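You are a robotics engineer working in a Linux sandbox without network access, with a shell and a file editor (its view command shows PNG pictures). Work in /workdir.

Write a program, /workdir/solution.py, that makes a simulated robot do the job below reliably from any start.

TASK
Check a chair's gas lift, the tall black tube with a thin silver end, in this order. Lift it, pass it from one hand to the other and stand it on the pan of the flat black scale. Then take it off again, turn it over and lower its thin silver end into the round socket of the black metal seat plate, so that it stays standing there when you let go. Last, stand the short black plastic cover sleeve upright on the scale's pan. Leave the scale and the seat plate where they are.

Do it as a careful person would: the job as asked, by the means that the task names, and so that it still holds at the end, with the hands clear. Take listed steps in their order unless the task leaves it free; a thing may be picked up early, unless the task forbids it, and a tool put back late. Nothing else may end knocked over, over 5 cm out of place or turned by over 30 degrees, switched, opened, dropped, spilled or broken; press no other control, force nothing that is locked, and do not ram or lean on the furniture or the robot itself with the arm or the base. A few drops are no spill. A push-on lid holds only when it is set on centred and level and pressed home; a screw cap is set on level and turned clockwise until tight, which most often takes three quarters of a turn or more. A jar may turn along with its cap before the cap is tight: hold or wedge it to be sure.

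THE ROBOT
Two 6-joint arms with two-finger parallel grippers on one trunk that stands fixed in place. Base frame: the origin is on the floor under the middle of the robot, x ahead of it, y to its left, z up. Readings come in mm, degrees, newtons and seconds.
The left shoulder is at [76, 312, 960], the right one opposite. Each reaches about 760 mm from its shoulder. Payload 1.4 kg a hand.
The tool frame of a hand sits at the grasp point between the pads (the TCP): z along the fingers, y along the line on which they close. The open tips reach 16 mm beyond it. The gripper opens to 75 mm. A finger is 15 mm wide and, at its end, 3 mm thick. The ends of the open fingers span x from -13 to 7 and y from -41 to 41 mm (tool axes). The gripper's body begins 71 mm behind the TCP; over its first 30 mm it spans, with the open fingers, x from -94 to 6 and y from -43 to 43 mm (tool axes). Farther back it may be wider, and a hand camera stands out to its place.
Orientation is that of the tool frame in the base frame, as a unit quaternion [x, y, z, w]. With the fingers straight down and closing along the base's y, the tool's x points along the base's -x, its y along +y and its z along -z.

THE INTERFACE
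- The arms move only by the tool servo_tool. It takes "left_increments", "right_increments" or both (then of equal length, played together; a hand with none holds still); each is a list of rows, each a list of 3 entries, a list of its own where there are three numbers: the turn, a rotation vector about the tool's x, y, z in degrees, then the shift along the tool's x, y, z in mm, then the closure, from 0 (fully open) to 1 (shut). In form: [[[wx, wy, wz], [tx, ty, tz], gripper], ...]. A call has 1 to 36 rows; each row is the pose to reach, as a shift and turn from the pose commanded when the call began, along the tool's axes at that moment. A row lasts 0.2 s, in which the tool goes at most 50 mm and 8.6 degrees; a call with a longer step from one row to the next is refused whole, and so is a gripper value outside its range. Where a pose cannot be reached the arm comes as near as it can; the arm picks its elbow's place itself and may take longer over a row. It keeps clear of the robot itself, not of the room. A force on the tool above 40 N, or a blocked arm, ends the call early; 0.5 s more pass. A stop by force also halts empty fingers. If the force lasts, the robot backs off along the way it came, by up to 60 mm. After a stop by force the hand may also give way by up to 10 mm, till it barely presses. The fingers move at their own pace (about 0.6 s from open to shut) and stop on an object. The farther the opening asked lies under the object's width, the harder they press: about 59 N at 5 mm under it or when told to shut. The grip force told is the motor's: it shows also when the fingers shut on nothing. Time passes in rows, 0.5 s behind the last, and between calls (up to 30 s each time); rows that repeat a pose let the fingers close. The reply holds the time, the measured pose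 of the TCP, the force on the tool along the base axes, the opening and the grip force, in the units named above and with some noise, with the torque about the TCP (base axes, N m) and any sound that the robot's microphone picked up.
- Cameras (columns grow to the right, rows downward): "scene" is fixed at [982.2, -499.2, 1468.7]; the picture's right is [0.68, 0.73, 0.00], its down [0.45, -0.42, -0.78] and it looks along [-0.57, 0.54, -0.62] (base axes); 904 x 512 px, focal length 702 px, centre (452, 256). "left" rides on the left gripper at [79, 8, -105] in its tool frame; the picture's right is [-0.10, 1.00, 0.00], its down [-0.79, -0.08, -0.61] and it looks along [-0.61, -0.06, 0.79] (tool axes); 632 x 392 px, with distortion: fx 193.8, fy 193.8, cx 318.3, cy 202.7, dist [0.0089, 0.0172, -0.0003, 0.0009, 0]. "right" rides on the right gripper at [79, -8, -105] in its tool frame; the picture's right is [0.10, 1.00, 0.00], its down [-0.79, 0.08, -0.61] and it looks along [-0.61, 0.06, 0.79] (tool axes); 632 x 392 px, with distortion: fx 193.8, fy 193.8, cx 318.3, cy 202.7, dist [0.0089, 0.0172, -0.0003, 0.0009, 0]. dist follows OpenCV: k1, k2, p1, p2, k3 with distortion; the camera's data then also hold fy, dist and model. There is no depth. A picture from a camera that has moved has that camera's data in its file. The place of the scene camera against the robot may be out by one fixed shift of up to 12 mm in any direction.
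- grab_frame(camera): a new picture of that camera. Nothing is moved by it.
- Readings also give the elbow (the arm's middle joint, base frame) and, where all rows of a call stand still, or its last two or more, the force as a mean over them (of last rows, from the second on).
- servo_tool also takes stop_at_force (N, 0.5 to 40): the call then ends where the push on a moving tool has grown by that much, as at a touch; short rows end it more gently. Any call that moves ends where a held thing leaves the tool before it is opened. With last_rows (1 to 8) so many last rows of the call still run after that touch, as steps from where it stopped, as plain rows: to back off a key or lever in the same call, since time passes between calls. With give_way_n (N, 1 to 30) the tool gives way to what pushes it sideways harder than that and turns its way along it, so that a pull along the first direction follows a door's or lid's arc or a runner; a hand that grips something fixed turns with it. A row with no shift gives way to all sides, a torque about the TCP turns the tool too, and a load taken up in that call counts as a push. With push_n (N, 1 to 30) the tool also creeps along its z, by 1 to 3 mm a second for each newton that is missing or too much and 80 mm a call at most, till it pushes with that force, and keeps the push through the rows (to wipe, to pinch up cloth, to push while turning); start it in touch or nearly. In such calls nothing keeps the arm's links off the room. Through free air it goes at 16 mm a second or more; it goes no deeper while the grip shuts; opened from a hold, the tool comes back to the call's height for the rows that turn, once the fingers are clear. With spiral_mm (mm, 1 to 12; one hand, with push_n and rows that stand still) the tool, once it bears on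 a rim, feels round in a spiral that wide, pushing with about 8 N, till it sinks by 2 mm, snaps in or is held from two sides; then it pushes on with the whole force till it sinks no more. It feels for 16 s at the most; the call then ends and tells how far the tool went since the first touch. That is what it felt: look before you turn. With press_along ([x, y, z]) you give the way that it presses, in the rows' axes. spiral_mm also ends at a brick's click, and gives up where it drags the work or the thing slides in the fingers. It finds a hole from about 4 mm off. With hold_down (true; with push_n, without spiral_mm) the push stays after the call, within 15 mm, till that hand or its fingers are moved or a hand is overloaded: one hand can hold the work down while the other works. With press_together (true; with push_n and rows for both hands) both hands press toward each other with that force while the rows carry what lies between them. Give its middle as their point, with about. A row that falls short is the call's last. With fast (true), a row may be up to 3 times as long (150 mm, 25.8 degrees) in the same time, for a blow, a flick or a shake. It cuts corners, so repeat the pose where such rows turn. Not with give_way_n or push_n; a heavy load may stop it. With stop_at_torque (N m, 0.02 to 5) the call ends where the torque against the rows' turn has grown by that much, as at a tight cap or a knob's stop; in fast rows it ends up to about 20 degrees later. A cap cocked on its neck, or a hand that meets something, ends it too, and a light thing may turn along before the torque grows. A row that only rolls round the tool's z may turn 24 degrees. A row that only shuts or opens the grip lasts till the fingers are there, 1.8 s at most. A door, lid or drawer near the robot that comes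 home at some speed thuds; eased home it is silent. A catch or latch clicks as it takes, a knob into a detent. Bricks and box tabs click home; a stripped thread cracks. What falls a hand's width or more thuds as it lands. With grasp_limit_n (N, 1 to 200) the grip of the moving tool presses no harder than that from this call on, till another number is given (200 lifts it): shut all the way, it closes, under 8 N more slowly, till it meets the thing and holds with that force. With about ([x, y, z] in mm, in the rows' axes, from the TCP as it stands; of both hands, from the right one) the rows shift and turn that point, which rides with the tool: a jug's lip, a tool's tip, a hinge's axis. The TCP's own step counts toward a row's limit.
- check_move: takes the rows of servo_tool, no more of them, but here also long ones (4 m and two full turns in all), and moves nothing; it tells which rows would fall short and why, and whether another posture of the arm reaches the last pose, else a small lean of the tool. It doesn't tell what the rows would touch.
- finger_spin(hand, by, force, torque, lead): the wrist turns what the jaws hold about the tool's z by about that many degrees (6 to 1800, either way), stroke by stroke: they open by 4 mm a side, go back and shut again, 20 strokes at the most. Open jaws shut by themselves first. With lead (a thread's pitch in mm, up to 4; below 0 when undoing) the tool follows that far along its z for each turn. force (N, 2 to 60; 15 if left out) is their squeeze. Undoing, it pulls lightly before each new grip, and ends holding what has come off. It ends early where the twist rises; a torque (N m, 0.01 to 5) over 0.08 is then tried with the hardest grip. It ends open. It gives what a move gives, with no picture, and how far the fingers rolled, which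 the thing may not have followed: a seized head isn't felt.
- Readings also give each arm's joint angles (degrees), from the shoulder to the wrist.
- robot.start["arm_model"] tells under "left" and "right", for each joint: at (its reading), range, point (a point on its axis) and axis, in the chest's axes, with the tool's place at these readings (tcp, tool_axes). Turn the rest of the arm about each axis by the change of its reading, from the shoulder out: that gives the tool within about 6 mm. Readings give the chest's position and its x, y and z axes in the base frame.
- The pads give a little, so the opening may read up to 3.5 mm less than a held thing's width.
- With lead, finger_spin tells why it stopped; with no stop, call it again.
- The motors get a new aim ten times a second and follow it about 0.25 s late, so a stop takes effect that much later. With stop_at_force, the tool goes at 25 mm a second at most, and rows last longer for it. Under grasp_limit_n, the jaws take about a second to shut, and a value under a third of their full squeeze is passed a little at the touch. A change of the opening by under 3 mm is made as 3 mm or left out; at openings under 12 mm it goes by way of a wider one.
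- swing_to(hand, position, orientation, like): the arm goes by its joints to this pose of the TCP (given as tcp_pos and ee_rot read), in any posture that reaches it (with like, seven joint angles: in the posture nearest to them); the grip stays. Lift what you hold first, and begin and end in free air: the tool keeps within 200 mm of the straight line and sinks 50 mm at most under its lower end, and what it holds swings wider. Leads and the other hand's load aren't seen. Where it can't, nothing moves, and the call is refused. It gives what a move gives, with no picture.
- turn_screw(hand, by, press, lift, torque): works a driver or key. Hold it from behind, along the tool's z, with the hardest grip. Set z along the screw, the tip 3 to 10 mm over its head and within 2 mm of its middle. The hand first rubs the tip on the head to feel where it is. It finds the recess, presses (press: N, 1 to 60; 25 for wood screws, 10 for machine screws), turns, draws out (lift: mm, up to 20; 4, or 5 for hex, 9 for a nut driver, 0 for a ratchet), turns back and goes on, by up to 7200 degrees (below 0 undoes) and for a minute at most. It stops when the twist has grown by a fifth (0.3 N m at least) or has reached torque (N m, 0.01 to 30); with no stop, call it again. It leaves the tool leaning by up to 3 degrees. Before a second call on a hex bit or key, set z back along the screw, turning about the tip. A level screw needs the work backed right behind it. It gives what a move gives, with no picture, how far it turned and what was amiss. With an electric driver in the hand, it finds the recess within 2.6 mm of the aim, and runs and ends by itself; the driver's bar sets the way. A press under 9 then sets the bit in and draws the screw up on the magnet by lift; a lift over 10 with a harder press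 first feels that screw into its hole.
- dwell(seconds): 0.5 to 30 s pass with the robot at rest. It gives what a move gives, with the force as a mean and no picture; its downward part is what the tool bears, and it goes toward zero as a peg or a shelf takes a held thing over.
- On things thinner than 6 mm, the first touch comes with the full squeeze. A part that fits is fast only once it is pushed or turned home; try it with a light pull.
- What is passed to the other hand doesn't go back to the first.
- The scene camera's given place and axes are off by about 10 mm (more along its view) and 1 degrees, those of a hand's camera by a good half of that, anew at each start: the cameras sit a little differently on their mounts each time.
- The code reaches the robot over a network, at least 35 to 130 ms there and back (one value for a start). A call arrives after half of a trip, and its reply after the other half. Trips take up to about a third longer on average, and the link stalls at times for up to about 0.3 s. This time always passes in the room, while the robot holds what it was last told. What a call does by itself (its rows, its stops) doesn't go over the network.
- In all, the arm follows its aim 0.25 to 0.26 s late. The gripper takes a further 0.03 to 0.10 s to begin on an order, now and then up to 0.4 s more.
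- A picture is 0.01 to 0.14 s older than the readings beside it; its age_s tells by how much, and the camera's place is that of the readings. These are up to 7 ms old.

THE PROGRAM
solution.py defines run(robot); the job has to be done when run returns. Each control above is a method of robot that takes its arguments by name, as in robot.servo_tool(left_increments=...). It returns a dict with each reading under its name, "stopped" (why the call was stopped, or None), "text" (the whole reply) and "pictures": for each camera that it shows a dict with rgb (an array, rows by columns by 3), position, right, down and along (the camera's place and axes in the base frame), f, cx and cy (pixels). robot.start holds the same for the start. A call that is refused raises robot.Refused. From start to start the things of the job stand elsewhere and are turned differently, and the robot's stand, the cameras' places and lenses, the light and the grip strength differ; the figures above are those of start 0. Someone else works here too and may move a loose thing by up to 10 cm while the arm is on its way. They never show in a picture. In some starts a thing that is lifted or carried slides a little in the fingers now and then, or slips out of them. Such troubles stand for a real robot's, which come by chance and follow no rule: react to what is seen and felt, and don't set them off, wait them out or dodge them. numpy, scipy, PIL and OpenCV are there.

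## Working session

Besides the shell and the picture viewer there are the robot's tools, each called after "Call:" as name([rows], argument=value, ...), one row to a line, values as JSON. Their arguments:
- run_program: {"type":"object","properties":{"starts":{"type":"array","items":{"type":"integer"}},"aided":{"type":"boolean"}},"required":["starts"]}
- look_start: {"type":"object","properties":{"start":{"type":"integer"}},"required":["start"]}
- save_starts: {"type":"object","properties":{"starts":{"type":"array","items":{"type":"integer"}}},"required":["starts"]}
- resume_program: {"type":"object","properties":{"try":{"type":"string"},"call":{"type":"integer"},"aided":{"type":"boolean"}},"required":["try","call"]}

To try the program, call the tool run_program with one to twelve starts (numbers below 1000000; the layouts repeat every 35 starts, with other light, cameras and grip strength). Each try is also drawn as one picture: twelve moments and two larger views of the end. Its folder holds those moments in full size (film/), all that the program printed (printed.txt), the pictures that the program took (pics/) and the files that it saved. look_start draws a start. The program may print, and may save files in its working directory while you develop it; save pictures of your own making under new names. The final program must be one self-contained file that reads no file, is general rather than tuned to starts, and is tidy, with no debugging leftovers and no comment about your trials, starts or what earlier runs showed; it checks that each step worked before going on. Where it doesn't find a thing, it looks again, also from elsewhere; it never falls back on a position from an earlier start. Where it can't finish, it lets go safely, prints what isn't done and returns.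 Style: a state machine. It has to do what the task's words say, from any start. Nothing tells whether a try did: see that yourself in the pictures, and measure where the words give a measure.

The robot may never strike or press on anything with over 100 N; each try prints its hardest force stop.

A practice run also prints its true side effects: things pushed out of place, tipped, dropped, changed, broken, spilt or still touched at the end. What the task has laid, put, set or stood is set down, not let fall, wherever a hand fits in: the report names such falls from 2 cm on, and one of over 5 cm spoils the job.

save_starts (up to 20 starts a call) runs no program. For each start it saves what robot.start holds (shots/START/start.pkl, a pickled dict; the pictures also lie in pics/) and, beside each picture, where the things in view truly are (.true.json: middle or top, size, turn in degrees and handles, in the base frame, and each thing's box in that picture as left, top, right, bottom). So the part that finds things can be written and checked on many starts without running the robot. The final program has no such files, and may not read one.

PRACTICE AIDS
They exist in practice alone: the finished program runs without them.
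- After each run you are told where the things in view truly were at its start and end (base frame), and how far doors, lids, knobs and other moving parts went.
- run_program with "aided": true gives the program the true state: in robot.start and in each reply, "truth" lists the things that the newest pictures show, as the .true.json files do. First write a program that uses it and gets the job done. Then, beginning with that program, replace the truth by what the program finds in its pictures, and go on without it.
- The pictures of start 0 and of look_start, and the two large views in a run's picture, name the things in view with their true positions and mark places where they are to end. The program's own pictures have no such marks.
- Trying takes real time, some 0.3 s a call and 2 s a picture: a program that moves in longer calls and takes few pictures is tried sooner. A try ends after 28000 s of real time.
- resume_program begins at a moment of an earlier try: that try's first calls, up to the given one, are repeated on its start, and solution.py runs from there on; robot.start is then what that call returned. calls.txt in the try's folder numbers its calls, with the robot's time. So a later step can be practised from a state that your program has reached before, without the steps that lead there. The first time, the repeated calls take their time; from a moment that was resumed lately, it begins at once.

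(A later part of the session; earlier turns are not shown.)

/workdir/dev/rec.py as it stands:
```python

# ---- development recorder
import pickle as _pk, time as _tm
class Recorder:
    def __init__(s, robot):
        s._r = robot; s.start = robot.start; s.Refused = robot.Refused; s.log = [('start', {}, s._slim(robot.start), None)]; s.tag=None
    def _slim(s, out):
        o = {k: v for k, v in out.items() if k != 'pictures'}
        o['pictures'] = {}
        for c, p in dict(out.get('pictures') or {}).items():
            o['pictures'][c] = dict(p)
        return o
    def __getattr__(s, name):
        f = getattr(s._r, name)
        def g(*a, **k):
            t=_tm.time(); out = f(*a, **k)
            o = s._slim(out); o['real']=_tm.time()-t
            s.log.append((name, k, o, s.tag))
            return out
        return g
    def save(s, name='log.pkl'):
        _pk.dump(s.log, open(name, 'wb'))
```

Call:
run_program(starts=[212,213,214,215,216,217,218,219,220,221,222,208], aided=true)

```text
start 212: the program ran to its end; ended at 406 s after 208 calls; force stops 0; side effects: none; picture: runs/036_start212/film.png
truly, at the start (base frame, mm): gas lift middle [355.0, 187.0, 860.0], turned -117.0 degrees; parts scale pan top [458.0, 11.0, 733.0], turned -90.0 degrees; gas lift socket top [478.0, -268.0, 746.0], turned 102.0 degrees; gas lift cover middle [759.0, -28.0, 746.0], turned 87.0 degrees; parts scale tare button middle [354.0, -44.0, 734.0], slid to -0.0 (shut 0.0, open 2.0); height lever middle [439.0, -91.0, 746.0], turned to -0.0 degrees (shut 0.0, open 6.0); tilt tension knob middle [383.0, -289.0, 764.0], turned to 0.0 degrees (shut 0.0, open 720.0); parts scale middle [440.0, 11.0, 724.0], turned -90.0 degrees; seat plate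 middle [434.0, -278.0, 746.0], turned 102.0 degrees
truly, at the end (base frame, mm): gas lift middle [478.0, -268.0, 890.0], turned -147.0 degrees; parts scale pan top [458.0, 11.0, 733.0], turned -90.0 degrees; gas lift socket top [478.0, -268.0, 746.0], turned 102.0 degrees; gas lift cover middle [473.0, 18.0, 764.0], turned 102.0 degrees; tilt tension knob middle [383.0, -289.0, 764.0], turned to 0.0 degrees (shut 0.0, open 720.0)
truly, parts that move: parts scale tare button slides from 0 (shut) to 2 (open) mm: -0 at the start, -0 to -0 on the way, -0 at the end; height lever turns from 0 (shut) to 6 (open) degrees: -0 at the start, -0 to -0 on the way, -0 at the end; tilt tension knob turns from 0 (shut) to 720 (open) degrees: 0 at the start, 0 to 0 on the way, 0 at the end; inner sleeve of the cover slides from 0 (shut) to 46 (open) mm: -0 at the start, -0 to -0 on the way, -0 at the end; middle sleeve of the cover slides from 0 (shut) to 46 (open) mm: -0 at the start, -0 to -0 on the way, -0 at the end; driver bit turns from 0 (shut) to 360 (open) degrees: -0 at the start, -0 to -0 on the way, -0 at the end; top drawer slides from 0 (shut) to 380 (open) mm: 0 at the start, 0 to 0 on the way, 0 at the end; driver trigger slides from 0 (shut) to 7 (open) mm: -0 at the start, -0 to -0 on the way, -0 at the end
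OK

start 213: the program ran to its end; ended at 349 s after 184 calls; force stops 0; side effects: none; picture: runs/036_start213/film.png
truly, at the start (base frame, mm): gas lift middle [360.0, 245.0, 860.0], turned -178.0 degrees; parts scale pan top [414.0, 90.0, 733.0], turned -90.0 degrees; gas lift socket top [397.0, -220.0, 746.0], turned -32.0 degrees; gas lift cover middle [610.0, 151.0, 746.0], turned -88.0 degrees; parts scale tare button middle [310.0, 35.0, 734.0], slid to -0.0 (shut 0.0, open 2.0); tilt tension knob middle [449.0, -138.0, 764.0], turned to 0.0 degrees (shut 0.0, open 720.0); seat plate middle [421.0, -182.0, 746.0], turned -32.0 degrees; parts scale middle [396.0, 90.0, 724.0], turned -90.0 degrees
truly, at the end (base frame, mm): gas lift middle [397.0, -220.0, 891.0], turned -60.0 degrees; gas lift socket top [397.0, -220.0, 746.0], turned -32.0 degrees; gas lift cover middle [422.0, 84.0, 764.0], turned -98.0 degrees
truly, parts that move: parts scale tare button slides from 0 (shut) to 2 (open) mm: -0 at the start, -0 to -0 on the way, -0 at the end; tilt tension knob turns from 0 (shut) to 720 (open) degrees: 0 at the start, 0 to 0 on the way, 0 at the end; height lever turns from 0 (shut) to 6 (open) degrees: -0 at the start, -0 to -0 on the way, -0 at the end; inner sleeve of the cover slides from 0 (shut) to 46 (open) mm: -0 at the start, -0 to -0 on the way, -0 at the end; middle sleeve of the cover slides from 0 (shut) to 46 (open) mm: -0 at the start, -0 to -0 on the way, -0 at the end; top drawer slides from 0 (shut) to 380 (open) mm: 0 at the start, 0 to 0 on the way, 0 at the end; middle drawer slides from 0 (shut) to 380 (open) mm: 0 at the start, 0 to 0 on the way, 0 at the end; pack release turns from 0 (shut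) to 12 (open) degrees: -0 at the start, -0 to -0 on the way, -0 at the end
Trouble in take_cover: the cover sleeve has been moved
OK

start 214: the program ran to its end; ended at 360 s after 181 calls; force stops 0; side effects: none; picture: runs/036_start214/film.png
truly, at the start (base frame, mm): gas lift middle [501.0, 252.0, 860.0], turned 164.0 degrees; parts scale pan top [491.0, -10.0, 733.0], turned -90.0 degrees; gas lift socket top [459.0, -319.0, 746.0], turned 20.0 degrees; gas lift cover middle [693.0, 29.0, 746.0], turned 67.0 degrees; parts scale tare button middle [387.0, -65.0, 734.0], slid to -0.0 (shut 0.0, open 2.0); tilt tension knob middle [427.0, -228.0, 764.0], turned to 0.0 degrees (shut 0.0, open 720.0); parts scale middle [473.0, -10.0, 724.0], turned -90.0 degrees; seat plate middle [444.0, -277.0, 746.0], turned 20.0 degrees
truly, at the end (base frame, mm): gas lift middle [459.0, -319.0, 891.0], turned -69.0 degrees; parts scale pan top [491.0, -10.0, 733.0], turned -90.0 degrees; gas lift socket top [459.0, -319.0, 746.0], turned 20.0 degrees; gas lift cover middle [497.0, -16.0, 764.0], turned 58.0 degrees; tilt tension knob middle [427.0, -228.0, 764.0], turned to 0.0 degrees (shut 0.0, open 720.0)
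truly, parts that move: parts scale tare button slides from 0 (shut) to 2 (open) mm: -0 at the start, -0 to -0 on the way, -0 at the end; tilt tension knob turns from 0 (shut) to 720 (open) degrees: 0 at the start, 0 to 0 on the way, 0 at the end; height lever turns from 0 (shut) to 6 (open) degrees: -0 at the start, -0 to -0 on the way, -0 at the end; inner sleeve of the cover slides from 0 (shut) to 46 (open) mm: -0 at the start, -0 to -0 on the way, -0 at the end; middle sleeve of the cover slides from 0 (shut) to 46 (open) mm: -0 at the start, -0 to -0 on the way, -0 at the end; driver bit turns from 0 (shut) to 360 (open) degrees: -0 at the start, -0 to -0 on the way, -0 at the end; top drawer slides from 0 (shut) to 380 (open) mm: 0 at the start, 0 to 0 on the way, 0 at the end; pack release turns from 0 (shut) to 12 (open) degrees: -0 at the start, -0 to -0 on the way, -0 at the end
OK

start 215: the program ran to its end; ended at 363 s after 193 calls; force stops 0; side effects: none; picture: runs/036_start215/film.png
truly, at the start (base frame, mm): gas lift middle [463.0, 122.0, 860.0], turned -154.0 degrees; parts scale pan top [458.0, -10.0, 733.0], turned -90.0 degrees; gas lift socket top [468.0, -242.0, 746.0], turned 77.0 degrees; gas lift cover middle [633.0, 58.0, 746.0], turned 64.0 degrees; tilt tension knob middle [373.0, -221.0, 764.0], turned to 0.0 degrees (shut 0.0, open 720.0); parts scale tare button middle [354.0, -65.0, 734.0], slid to -0.0 (shut 0.0, open 2.0); seat plate middle [424.0, -232.0, 746.0], turned 77.0 degrees; parts scale middle [440.0, -10.0, 724.0], turned -90.0 degrees; height lever middle [508.0, -65.0, 746.0], turned to -0.0 degrees (shut 0.0, open 6.0)
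truly, at the end (base frame, mm): gas lift middle [468.0, -242.0, 889.0], turned -125.0 degrees; parts scale pan top [458.0, -10.0, 733.0], turned -90.0 degrees; gas lift socket top [468.0, -242.0, 746.0], turned 77.0 degrees; gas lift cover middle [449.0, -16.0, 764.0], turned 41.0 degrees; tilt tension knob middle [373.0, -221.0, 764.0], turned to 0.0 degrees (shut 0.0, open 720.0)
truly, parts that move: tilt tension knob turns from 0 (shut) to 720 (open) degrees: 0 at the start, 0 to 0 on the way, 0 at the end; parts scale tare button slides from 0 (shut) to 2 (open) mm: -0 at the start, -0 to -0 on the way, -0 at the end; height lever turns from 0 (shut) to 6 (open) degrees: -0 at the start, -0 to -0 on the way, -0 at the end; inner sleeve of the cover slides from 0 (shut) to 46 (open) mm: -0 at the start, -0 to -0 on the way, -0 at the end; middle sleeve of the cover slides from 0 (shut) to 46 (open) mm: -0 at the start, -0 to -0 on the way, -0 at the end; driver bit turns from 0 (shut) to 360 (open) degrees: -0 at the start, -0 to -0 on the way, -0 at the end; top drawer slides from 0 (shut) to 380 (open) mm: 0 at the start, 0 to 0 on the way, 0 at the end; pack release turns from 0 (shut) to 12 (open) degrees: -0 at the start, -0 to -0 on the way, -0 at the end
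OK

start 216: the program ran to its end; ended at 425 s after 210 calls; force stops 0; side effects: none; picture: runs/036_start216/film.png
truly, at the start (base frame, mm): gas lift middle [443.0, 257.0, 860.0], turned 24.0 degrees; parts scale pan top [493.0, 40.0, 733.0], turned -90.0 degrees; gas lift socket top [431.0, -276.0, 746.0], turned -80.0 degrees; gas lift cover middle [761.0, 47.0, 746.0], turned 56.0 degrees; parts scale tare button middle [389.0, -15.0, 734.0], slid to -0.0 (shut 0.0, open 2.0); tilt tension knob middle [526.0, -259.0, 764.0], turned to 0.0 degrees (shut 0.0, open 720.0); seat plate middle [475.0, -268.0, 746.0], turned -80.0 degrees; parts scale middle [475.0, 40.0, 724.0], turned -90.0 degrees; height lever middle [464.0, -454.0, 746.0], turned to -0.0 degrees (shut 0.0, open 6.0)
truly, at the end (base frame, mm): gas lift middle [431.0, -277.0, 891.0], turned 111.0 degrees; gas lift socket top [431.0, -277.0, 746.0], turned -79.0 degrees; gas lift cover middle [499.0, 46.0, 764.0], turned 75.0 degrees; height lever middle [464.0, -455.0, 746.0], turned to -0.0 degrees (shut 0.0, open 6.0)
truly, parts that move: parts scale tare button slides from 0 (shut) to 2 (open) mm: -0 at the start, -0 to -0 on the way, -0 at the end; tilt tension knob turns from 0 (shut) to 720 (open) degrees: 0 at the start, 0 to 0 on the way, 0 at the end; height lever turns from 0 (shut) to 6 (open) degrees: -0 at the start, -0 to -0 on the way, -0 at the end; inner sleeve of the cover slides from 0 (shut) to 46 (open) mm: -0 at the start, -0 to -0 on the way, -0 at the end; middle sleeve of the cover slides from 0 (shut) to 46 (open) mm: -0 at the start, -0 to -0 on the way, -0 at the end; driver bit turns from 0 (shut) to 360 (open) degrees: -0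 at the start, -0 to -0 on the way, -0 at the end; top drawer slides from 0 (shut) to 380 (open) mm: 0 at the start, 0 to 0 on the way, 0 at the end; pack release turns from 0 (shut) to 12 (open) degrees: -0 at the start, -0 to -0 on the way, -0 at the end
OK

start 217: the program ran to its end; ended at 420 s after 209 calls; force stops 0; side effects: none; picture: runs/036_start217/film.png
truly, at the start (base frame, mm): gas lift middle [376.0, 109.0, 860.0], turned 81.0 degrees; parts scale pan top [458.0, -101.0, 733.0], turned -90.0 degrees; gas lift socket top [507.0, -414.0, 746.0], turned 5.0 degrees; gas lift cover middle [760.0, -120.0, 746.0], turned 128.0 degrees; parts scale tare button middle [354.0, -156.0, 734.0], slid to -0.0 (shut 0.0, open 2.0); tilt tension knob middle [499.0, -317.0, 764.0], turned to 0.0 degrees (shut 0.0, open 720.0); parts scale middle [440.0, -101.0, 724.0], turned -90.0 degrees; seat plate middle [503.0, -369.0, 746.0], turned 5.0 degrees
truly, at the end (base frame, mm): gas lift middle [507.0, -414.0, 892.0], turned 109.0 degrees; parts scale pan top [458.0, -101.0, 733.0], turned -90.0 degrees; gas lift socket top [507.0, -414.0, 746.0], turned 5.0 degrees; gas lift cover middle [466.0, -95.0, 764.0], turned 125.0 degrees; tilt tension knob middle [499.0, -317.0, 764.0], turned to 0.0 degrees (shut 0.0, open 720.0)
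truly, parts that move: parts scale tare button slides from 0 (shut) to 2 (open) mm: -0 at the start, -0 to -0 on the way, -0 at the end; tilt tension knob turns from 0 (shut) to 720 (open) degrees: 0 at the start, 0 to 0 on the way, 0 at the end; inner sleeve of the cover slides from 0 (shut) to 46 (open) mm: -0 at the start, -0 to -0 on the way, -0 at the end; middle sleeve of the cover slides from 0 (shut) to 46 (open) mm: -0 at the start, -0 to -0 on the way, -0 at the end; height lever turns from 0 (shut) to 6 (open) degrees: -0 at the start, -0 to -0 on the way, -0 at the end; top drawer slides from 0 (shut) to 380 (open) mm: 0 at the start, 0 to 0 on the way, 0 at the end; driver bit turns from 0 (shut) to 360 (open) degrees: -0 at the start, -0 to -0 on the way, -0 at the end; pack release turns from 0 (shut) to 12 (open) degrees: -0 at the start, -0 to -0 on the way, -0 at the end
Trouble in insert: stopped in row 11 (right hand): the held thing left the tool; the commanded pose is now the
OK

start 218: the program ran to its end; ended at 488 s after 256 calls; force stops 0; side effects: none; picture: runs/036_start218/film.png
truly, at the start (base frame, mm): gas lift middle [548.0, 73.0, 860.0], turned -37.0 degrees; parts scale pan top [508.0, -112.0, 733.0], turned -90.0 degrees; gas lift socket top [575.0, -340.0, 746.0], turned 97.0 degrees; gas lift cover middle [665.0, -61.0, 746.0], turned 24.0 degrees; tilt tension knob middle [478.0, -353.0, 764.0], turned to 0.0 degrees (shut 0.0, open 720.0); parts scale tare button middle [404.0, -167.0, 734.0], slid to -0.0 (shut 0.0, open 2.0); seat plate middle [530.0, -346.0, 746.0], turned 97.0 degrees; height lever middle [551.0, -161.0, 746.0], turned to -0.0 degrees (shut 0.0, open 6.0); parts scale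 middle [490.0, -112.0, 724.0], turned -90.0 degrees
truly, at the end (base frame, mm): gas lift middle [574.0, -340.0, 891.0], turned 116.0 degrees; parts scale pan top [508.0, -112.0, 733.0], turned -90.0 degrees; gas lift socket top [574.0, -340.0, 746.0], turned 97.0 degrees; gas lift cover middle [496.0, -99.0, 764.0], turned 52.0 degrees; tilt tension knob middle [478.0, -353.0, 764.0], turned to 0.0 degrees (shut 0.0, open 720.0)
truly, parts that move: tilt tension knob turns from 0 (shut) to 720 (open) degrees: 0 at the start, 0 to 0 on the way, 0 at the end; parts scale tare button slides from 0 (shut) to 2 (open) mm: -0 at the start, -0 to -0 on the way, -0 at the end; height lever turns from 0 (shut) to 6 (open) degrees: -0 at the start, -0 to -0 on the way, -0 at the end; inner sleeve of the cover slides from 0 (shut) to 46 (open) mm: -0 at the start, -0 to -0 on the way, -0 at the end; middle sleeve of the cover slides from 0 (shut) to 46 (open) mm: -0 at the start, -0 to -0 on the way, -0 at the end; top drawer slides from 0 (shut) to 380 (open) mm: 0 at the start, 0 to 0 on the way, 0 at the end; pack release turns from 0 (shut) to 12 (open) degrees: -0 at the start, -0 to -0 on the way, -0 at the end; driver bit turns from 0 (shut) to 360 (open) degrees: -0 at the start, -0 to -0 on the way, -0 at the end
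OK

start 219: the program ran to its end; ended at 467 s after 231 calls; force stops 0; side effects: none; picture: runs/036_start219/film.png
truly, at the start (base frame, mm): gas lift middle [522.0, 141.0, 860.0], turned 66.0 degrees; parts scale pan top [542.0, -10.0, 733.0], turned -90.0 degrees; gas lift socket top [435.0, -271.0, 746.0], turned -112.0 degrees; gas lift cover middle [759.0, -15.0, 746.0], turned 162.0 degrees; parts scale tare button middle [438.0, -65.0, 734.0], slid to -0.0 (shut 0.0, open 2.0); seat plate middle [477.0, -288.0, 746.0], turned -112.0 degrees; tilt tension knob middle [525.0, -308.0, 764.0], turned to 0.0 degrees (shut 0.0, open 720.0); height lever middle [367.0, -439.0, 746.0], turned to -0.0 degrees (shut 0.0, open 6.0); parts scale middle [524.0, -10.0, 724.0], turned -90.0 degrees
truly, at the end (base frame, mm): gas lift middle [435.0, -271.0, 891.0], turned -12.0 degrees; gas lift socket top [435.0, -271.0, 746.0], turned -112.0 degrees; gas lift cover middle [547.0, -16.0, 764.0], turned 148.0 degrees; height lever middle [367.0, -439.0, 746.0], turned to -0.0 degrees (shut 0.0, open 6.0)
truly, parts that move: parts scale tare button slides from 0 (shut) to 2 (open) mm: -0 at the start, -0 to -0 on the way, -0 at the end; tilt tension knob turns from 0 (shut) to 720 (open) degrees: 0 at the start, 0 to 0 on the way, 0 at the end; height lever turns from 0 (shut) to 6 (open) degrees: -0 at the start, -0 to -0 on the way, -0 at the end; inner sleeve of the cover slides from 0 (shut) to 46 (open) mm: -0 at the start, -0 to -0 on the way, -0 at the end; middle sleeve of the cover slides from 0 (shut) to 46 (open) mm: -0 at the start, -0 to -0 on the way, -0 at the end; pack release turns from 0 (shut) to 12 (open) degrees: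 -0 at the start, -0 to -0 on the way, -0 at the end
OK

start 220: the program ran to its end; ended at 354 s after 185 calls; force stops 0; side effects: none; picture: runs/036_start220/film.png
truly, at the start (base frame, mm): gas lift middle [494.0, 146.0, 860.0], turned 127.0 degrees; parts scale pan top [534.0, -10.0, 733.0], turned -90.0 degrees; gas lift socket top [434.0, -231.0, 746.0], turned -96.0 degrees; gas lift cover middle [696.0, 37.0, 746.0], turned -74.0 degrees; parts scale tare button middle [430.0, -65.0, 734.0], slid to -0.0 (shut 0.0, open 2.0); seat plate middle [479.0, -236.0, 746.0], turned -96.0 degrees; tilt tension knob middle [531.0, -242.0, 764.0], turned to 0.0 degrees (shut 0.0, open 720.0); parts scale middle [516.0, -10.0, 724.0], turned -90.0 degrees; height lever middle [414.0, -411.0, 746.0], turned to -0.0 degrees (shut 0.0, open 6.0)
truly, at the end (base frame, mm): gas lift middle [434.0, -231.0, 889.0], turned -59.0 degrees; gas lift socket top [434.0, -231.0, 746.0], turned -96.0 degrees; gas lift cover middle [539.0, -16.0, 764.0], turned -83.0 degrees; height lever middle [415.0, -412.0, 746.0], turned to -0.0 degrees (shut 0.0, open 6.0)
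truly, parts that move: parts scale tare button slides from 0 (shut) to 2 (open) mm: -0 at the start, -0 to -0 on the way, -0 at the end; tilt tension knob turns from 0 (shut) to 720 (open) degrees: 0 at the start, 0 to 0 on the way, 0 at the end; height lever turns from 0 (shut) to 6 (open) degrees: -0 at the start, -0 to -0 on the way, -0 at the end; inner sleeve of the cover slides from 0 (shut) to 46 (open) mm: -0 at the start, -0 to -0 on the way, -0 at the end; middle sleeve of the cover slides from 0 (shut) to 46 (open) mm: -0 at the start, -0 to -0 on the way, -0 at the end; pack release turns from 0 (shut) to 12 (open) degrees: -0 at the start, -0 to -0 on the way, -0 at the end
OK

start 221: the program ran to its end; ended at 495 s after 246 calls; force stops 0; side effects: none; picture: runs/036_start221/film.png
truly, at the start (base frame, mm): gas lift middle [411.0, 218.0, 860.0], turned -108.0 degrees; parts scale pan top [493.0, 40.0, 733.0], turned -90.0 degrees; gas lift socket top [415.0, -256.0, 746.0], turned -16.0 degrees; gas lift cover middle [730.0, -67.0, 746.0], turned 85.0 degrees; tilt tension knob middle [443.0, -163.0, 764.0], turned to 0.0 degrees (shut 0.0, open 720.0); parts scale tare button middle [389.0, -15.0, 734.0], slid to -0.0 (shut 0.0, open 2.0); seat plate middle [428.0, -213.0, 746.0], turned -16.0 degrees; parts scale middle [475.0, 40.0, 724.0], turned -90.0 degrees; height lever middle [589.0, -307.0, 746.0], turned to -0.0 degrees (shut 0.0, open 6.0)
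truly, at the end (base frame, mm): gas lift middle [416.0, -256.0, 892.0], turned -122.0 degrees; parts scale pan top [493.0, 40.0, 733.0], turned -90.0 degrees; gas lift socket top [416.0, -256.0, 746.0], turned -16.0 degrees; gas lift cover middle [500.0, 43.0, 764.0], turned 105.0 degrees
truly, parts that move: tilt tension knob turns from 0 (shut) to 720 (open) degrees: 0 at the start, 0 to 0 on the way, 0 at the end; parts scale tare button slides from 0 (shut) to 2 (open) mm: -0 at the start, -0 to -0 on the way, -0 at the end; height lever turns from 0 (shut) to 6 (open) degrees: -0 at the start, -0 to -0 on the way, -0 at the end; inner sleeve of the cover slides from 0 (shut) to 46 (open) mm: -0 at the start, -0 to -0 on the way, -0 at the end; middle sleeve of the cover slides from 0 (shut) to 46 (open) mm: -0 at the start, -0 to -0 on the way, -0 at the end; driver bit turns from 0 (shut) to 360 (open) degrees: -0 at the start, -0 to -0 on the way, -0 at the end; top drawer slides from 0 (shut) to 380 (open) mm: 0 at the start, 0 to 0 on the way, 0 at the end; pack release turns from 0 (shut) to 12 (open) degrees: -0 at the start, -0 to -0 on the way, -0 at the end
OK

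start 222: the program ran to its end; ended at 900 s after 484 calls; force stops 0; side effects: none; picture: runs/036_start222/film.png
truly, at the start (base frame, mm): gas lift middle [573.0, 299.0, 860.0], turned 96.0 degrees; parts scale pan top [563.0, 40.0, 733.0], turned -90.0 degrees; gas lift socket top [528.0, -289.0, 746.0], turned -26.0 degrees; gas lift cover middle [727.0, 43.0, 746.0], turned -97.0 degrees; parts scale tare button middle [459.0, -15.0, 734.0], slid to -0.0 (shut 0.0, open 2.0); tilt tension knob middle [571.0, -201.0, 764.0], turned to 0.0 degrees (shut 0.0, open 720.0); seat plate middle [548.0, -248.0, 746.0], turned -26.0 degrees; parts scale middle [545.0, 40.0, 724.0], turned -90.0 degrees
truly, at the end (base frame, mm): gas lift middle [528.0, -289.0, 892.0], turned -10.0 degrees; gas lift socket top [528.0, -289.0, 746.0], turned -26.0 degrees; gas lift cover middle [568.0, 43.0, 764.0], turned -75.0 degrees
truly, parts that move: parts scale tare button slides from 0 (shut) to 2 (open) mm: -0 at the start, -0 to -0 on the way, -0 at the end; tilt tension knob turns from 0 (shut) to 720 (open) degrees: 0 at the start, 0 to 0 on the way, 0 at the end; inner sleeve of the cover slides from 0 (shut) to 46 (open) mm: -0 at the start, -0 to -0 on the way, -0 at the end; middle sleeve of the cover slides from 0 (shut) to 46 (open) mm: -0 at the start, -0 to -0 on the way, -0 at the end; height lever turns from 0 (shut) to 6 (open) degrees: -0 at the start, -0 to -0 on the way, -0 at the end; driver bit turns from 0 (shut) to 360 (open) degrees: -0 at the start, -0 to -0 on the way, -0 at the end; pack release turns from 0 (shut) to 12 (open) degrees: -0 at the start, -0 to -0 on the way, -0 at the end; driver trigger slides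 from 0 (shut) to 7 (open) mm: -0 at the start, -0 to -0 on the way, -0 at the end
OK

start 208: the program ran to its end; ended at 488 s after 244 calls; force stops 0; side effects: none; picture: runs/036_start208/film.png
truly, at the start (base frame, mm): gas lift middle [506.0, 207.0, 860.0], turned -54.0 degrees; parts scale pan top [505.0, -10.0, 733.0], turned -90.0 degrees; gas lift socket top [422.0, -263.0, 746.0], turned -159.0 degrees; gas lift cover middle [682.0, -125.0, 746.0], turned 160.0 degrees; parts scale tare button middle [401.0, -65.0, 734.0], slid to -0.0 (shut 0.0, open 2.0); height lever middle [253.0, -329.0, 746.0], turned to -0.0 degrees (shut 0.0, open 6.0); seat plate middle [438.0, -305.0, 746.0], turned -159.0 degrees; parts scale middle [487.0, -10.0, 724.0], turned -90.0 degrees; tilt tension knob middle [457.0, -354.0, 764.0], turned to 0.0 degrees (shut 0.0, open 720.0); inner sleeve of the cover middle [682.0, -125.0, 762.0], slid to -0.0 (shut 0.0, open 46.0); middle sleeve of the cover middle [682.0, -125.0, 754.0], slid to -0.0 (shut 0.0, open 46.0)
truly, at the end (base frame, mm): gas lift middle [422.0, -263.0, 889.0], turned 164.0 degrees; parts scale pan top [505.0, -10.0, 733.0], turned -90.0 degrees; gas lift socket top [422.0, -263.0, 746.0], turned -159.0 degrees; gas lift cover middle [513.0, -7.0, 764.0], turned -162.0 degrees; height lever middle [252.0, -328.0, 746.0], turned to -0.0 degrees (shut 0.0, open 6.0); tilt tension knob middle [456.0, -354.0, 764.0], turned to 0.0 degrees (shut 0.0, open 720.0)
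truly, parts that move: parts scale tare button slides from 0 (shut) to 2 (open) mm: -0 at the start, -0 to -0 on the way, -0 at the end; height lever turns from 0 (shut) to 6 (open) degrees: -0 at the start, -0 to -0 on the way, -0 at the end; tilt tension knob turns from 0 (shut) to 720 (open) degrees: 0 at the start, 0 to 0 on the way, 0 at the end; inner sleeve of the cover slides from 0 (shut) to 46 (open) mm: -0 at the start, -0 to -0 on the way, -0 at the end; middle sleeve of the cover slides from 0 (shut) to 46 (open) mm: -0 at the start, -0 to -0 on the way, -0 at the end; driver bit turns from 0 (shut) to 360 (open) degrees: -0 at the start, -0 to -0 on the way, -0 at the end; top drawer slides from 0 (shut) to 380 (open) mm: 0 at the start, 0 to 0 on the way, 0 at the end; pack release turns from 0 (shut) to 12 (open) degrees: -0 at the start, -0 to -0 on the way, -0 at the end
OK
```

```bash
cd /workdir; rm -rf src_w10; cp -r src src_w10; for s in 222 218 221 208 217; do echo -n "$s: "; grep -E "^(STATE|Trouble)" runs/036_start$s/dbg.txt | awk '{if($1=="STATE") printf "%s@%s ",$2,$3; else printf "TROUBLE "}'; echo; done; n=$(grep -n "STATE insert" runs/036_start222/dbg.txt | head -1 | cut -d: -f1); sed -n "$n,$((n+100))p" runs/036_start222/dbg.txt | grep -E "^  L" | sed -E 's/^  (L[0-9]+) .*ga:([^ ]+) .*err (\[[^]]*\]).* tip (\[[^]]*\]).*/\1 \2 e\3 tip\4/' | head -64 | cut -c1-70 | paste - -
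```

```text
222: survey@0 search@5 chart@11 take_lift@17 pass_over@35 weigh@58 take_lift@74 lay_down@87 take_lift@102 fetch_cover@117 fetch_cover@139 insert@139 take_cover@445 stand_cover@465 inspect@479 
218: survey@0 chart@7 take_lift@13 pass_over@31 weigh@54 take_lift@70 lay_down@83 take_lift@98 fetch_cover@113 insert@113 take_cover@213 stand_cover@237 inspect@251 
221: survey@0 chart@7 take_lift@13 pass_over@31 weigh@54 take_lift@70 lay_down@84 take_lift@99 fetch_cover@114 fetch_cover@134 insert@134 take_cover@207 stand_cover@227 inspect@241 
208: survey@0 chart@7 take_lift@13 pass_over@31 weigh@54 take_lift@70 lay_down@83 take_lift@98 fetch_cover@113 insert@113 take_cover@205 stand_cover@225 inspect@239 
217: survey@0 chart@7 take_lift@13 pass_over@31 weigh@53 take_lift@70 lay_down@84 take_lift@99 fetch_cover@114 insert@114 TROUBLE recover@115 search@121 take_lift@127 fetch_cover@144 insert@144 take_cover@170 stand_cover@190 inspect@204 
L145 87/89/85 e[1.3 1.7 -1.3] tip[0.9 0.2 116.7]	L150 87/88/91 e[1.1 3.1 -0.5] tip[0.1 -3.4 68.5]
L154 86/89/93 e[1.7 2.5 -0.1] tip[0.0 0.1 66.9]	L158 83/85/92 e[2.1 2.4 0.3] tip[-2.1 -0.7 67.3]
L162 85/88/94 e[1.9 2.5 -0.2] tip[-0.1 -0.9 66.8]	L166 86/80/89 e[2.0 2.1 -0.0] tip[7.0 0.0 62.0]
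L170 84/86/93 e[2.0 2.1 0.3] tip[-1.8 0.3 67.3]	L174 88/82/90 e[1.8 2.3 -0.1] tip[7.5 0.9 62.0]
L178 86/84/91 e[2.0 2.0 -0.3] tip[-0.1 -2.7 66.7]	L182 83/86/90 e[2.0 1.8 0.6] tip[-1.7 -0.0 66.6]
L186 84/85/90 e[2.3 1.9 0.2] tip[-1.5 -0.6 67.2]	L190 84/89/89 e[2.1 2.0 0.4] tip[-0.3 -1.6 66.4]
L194 87/82/89 e[1.4 2.5 0.1] tip[8.3 -0.8 62.1]	L198 85/88/87 e[1.4 1.9 -0.2] tip[0.1 0.7 67.8]
L202 87/76/93 e[1.8 2.2 0.6] tip[9.1 1.0 62.7]	L206 86/78/87 e[1.4 1.7 0.1] tip[-1.6 0.2 66.1]
L210 85/81/87 e[1.9 2.5 0.4] tip[-3.0 -1.4 67.4]	L214 85/79/87 e[2.1 2.0 0.4] tip[-2.7 0.6 67.4]
L218 86/79/87 e[1.4 2.0 0.1] tip[-3.4 -0.7 67.1]	L222 85/78/86 e[1.9 1.7 0.2] tip[-2.4 0.1 67.2]
L226 88/80/92 e[1.9 2.1 0.3] tip[7.0 1.1 62.4]	L230 84/86/87 e[2.2 1.9 0.4] tip[0.2 -0.5 67.4]
L234 84/86/88 e[2.0 1.6 0.9] tip[0.2 0.7 65.9]	L239 82/86/86 e[2.0 2.5 0.2] tip[0.1 -0.9 66.2]
L243 86/83/90 e[1.5 2.3 0.5] tip[1.6 0.1 67.5]	L247 90/76/90 e[1.4 2.6 0.1] tip[8.9 0.7 62.1]
L251 88/86/91 e[1.7 1.9 0.2] tip[-0.3 1.0 67.2]	L255 86/86/89 e[1.6 2.2 -0.1] tip[-2.4 1.8 66.9]
L259 86/86/90 e[1.4 1.9 -0.1] tip[-1.1 2.8 66.9]	L263 87/85/91 e[1.4 1.9 -0.3] tip[-1.0 3.0 66.7]
L268 86/80/89 e[1.5 2.7 0.3] tip[6.5 2.5 62.3]	L272 88/74/92 e[1.5 2.9 -0.1] tip[-3.3 -1.9 65.9]
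L276 88/75/92 e[1.6 2.4 0.6] tip[-1.4 -2.0 66.6]	L280 87/79/93 e[1.5 1.7 -0.1] tip[6.3 -1.2 61.9]
L284 88/83/93 e[1.7 2.4 0.1] tip[-0.2 0.1 66.1]	L288 88/82/91 e[1.4 1.9 -0.3] tip[2.5 -0.0 66.7]
L293 88/82/93 e[1.2 2.1 -0.1] tip[1.9 0.3 66.9]	L297 89/74/93 e[1.4 1.2 0.0] tip[10.8 1.0 62.1]
L301 86/76/90 e[1.7 2.1 -0.0] tip[-4.3 0.7 66.0]	L305 89/80/89 e[1.2 2.7 0.0] tip[-2.0 -0.3 68.0]
L309 86/79/91 e[1.5 1.8 -0.5] tip[-3.0 2.5 65.5]	L313 89/78/89 e[1.3 2.1 -0.7] tip[-2.5 0.2 68.3]
L317 89/75/91 e[1.5 2.3 -0.7] tip[-3.2 0.3 66.3]	L321 88/79/92 e[1.5 1.9 -0.0] tip[4.9 1.2 62.0]
L325 87/87/88 e[1.5 2.5 0.2] tip[-0.2 -3.7 67.2]	L329 86/86/88 e[1.5 1.9 -0.4] tip[0.3 -1.5 67.6]
L335 87/86/88 e[1.9 0.9 0.3] tip[0.7 -1.3 67.3]	L339 86/74/90 e[1.6 1.1 -0.4] tip[9.3 -0.9 61.7]
L343 87/86/88 e[1.2 2.1 -0.5] tip[-1.4 2.6 66.5]	L347 87/84/88 e[1.3 2.4 -0.3] tip[-0.4 1.6 67.7]
L351 88/83/91 e[1.2 1.9 -0.3] tip[1.9 2.5 67.8]	L355 87/85/88 e[1.3 2.1 -0.6] tip[-0.5 2.2 67.4]
L359 91/78/92 e[1.7 2.0 -0.3] tip[8.1 2.0 61.8]	L363 87/79/91 e[1.3 1.9 -0.9] tip[-3.2 1.5 66.1]
L367 88/75/92 e[1.0 2.3 -0.4] tip[-3.8 -2.9 67.6]	L371 88/76/91 e[1.6 3.2 -0.2] tip[-2.1 -2.3 66.8]
L375 87/77/91 e[1.4 2.9 -0.4] tip[-3.3 -0.2 67.6]	L379 88/74/91 e[0.8 3.6 0.3] tip[-3.8 -1.9 66.3]
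L383 87/81/92 e[1.5 2.8 -0.6] tip[3.8 -0.7 61.5]	L387 86/82/92 e[1.1 2.4 -0.3] tip[3.4 -0.1 67.7]
L391 88/84/92 e[1.4 2.6 -0.2] tip[2.1 -1.0 66.8]	L395 86/79/93 e[2.0 2.2 -0.7] tip[2.7 -1.1 61.3]
L399 85/83/92 e[1.2 1.9 -0.3] tip[-4.3 1.9 64.7]	L403 85/87/93 e[1.8 1.7 -1.4] tip[-3.2 3.9 67.6]
```

```bash
cd /workdir; ls; ls runs | tail -20; wc -l src/*; cat dev/mk.sh
```

```text
__pycache__
dev
pics
runs
shots
solution.py
src
src_old
src_v2
src_w10
src_w6
src_w7
src_w8
src_w9
start0
034_start208
034_start209
034_start210
034_start211
035_start202
035_start207
035_start208
035_start210
036_start208
036_start212
036_start213
036_start214
036_start215
036_start216
036_start217
036_start218
036_start219
036_start220
036_start221
036_start222
   179 src/a_geom.py
   211 src/b_shapes.py
   322 src/c_vision.py
   262 src/d_arm.py
   408 src/e_world.py
   198 src/f_plan.py
   226 src/g_hands.py
   513 src/h_job.py
  2319 total
cd /workdir; (cat src/[a-h]_*.py dev/rec.py; sed -n '/^def draw/,$p' dev/shapes0.py; cat dev/hooks.py "$@") > solution.py; python3 -m py_compile solution.py
```

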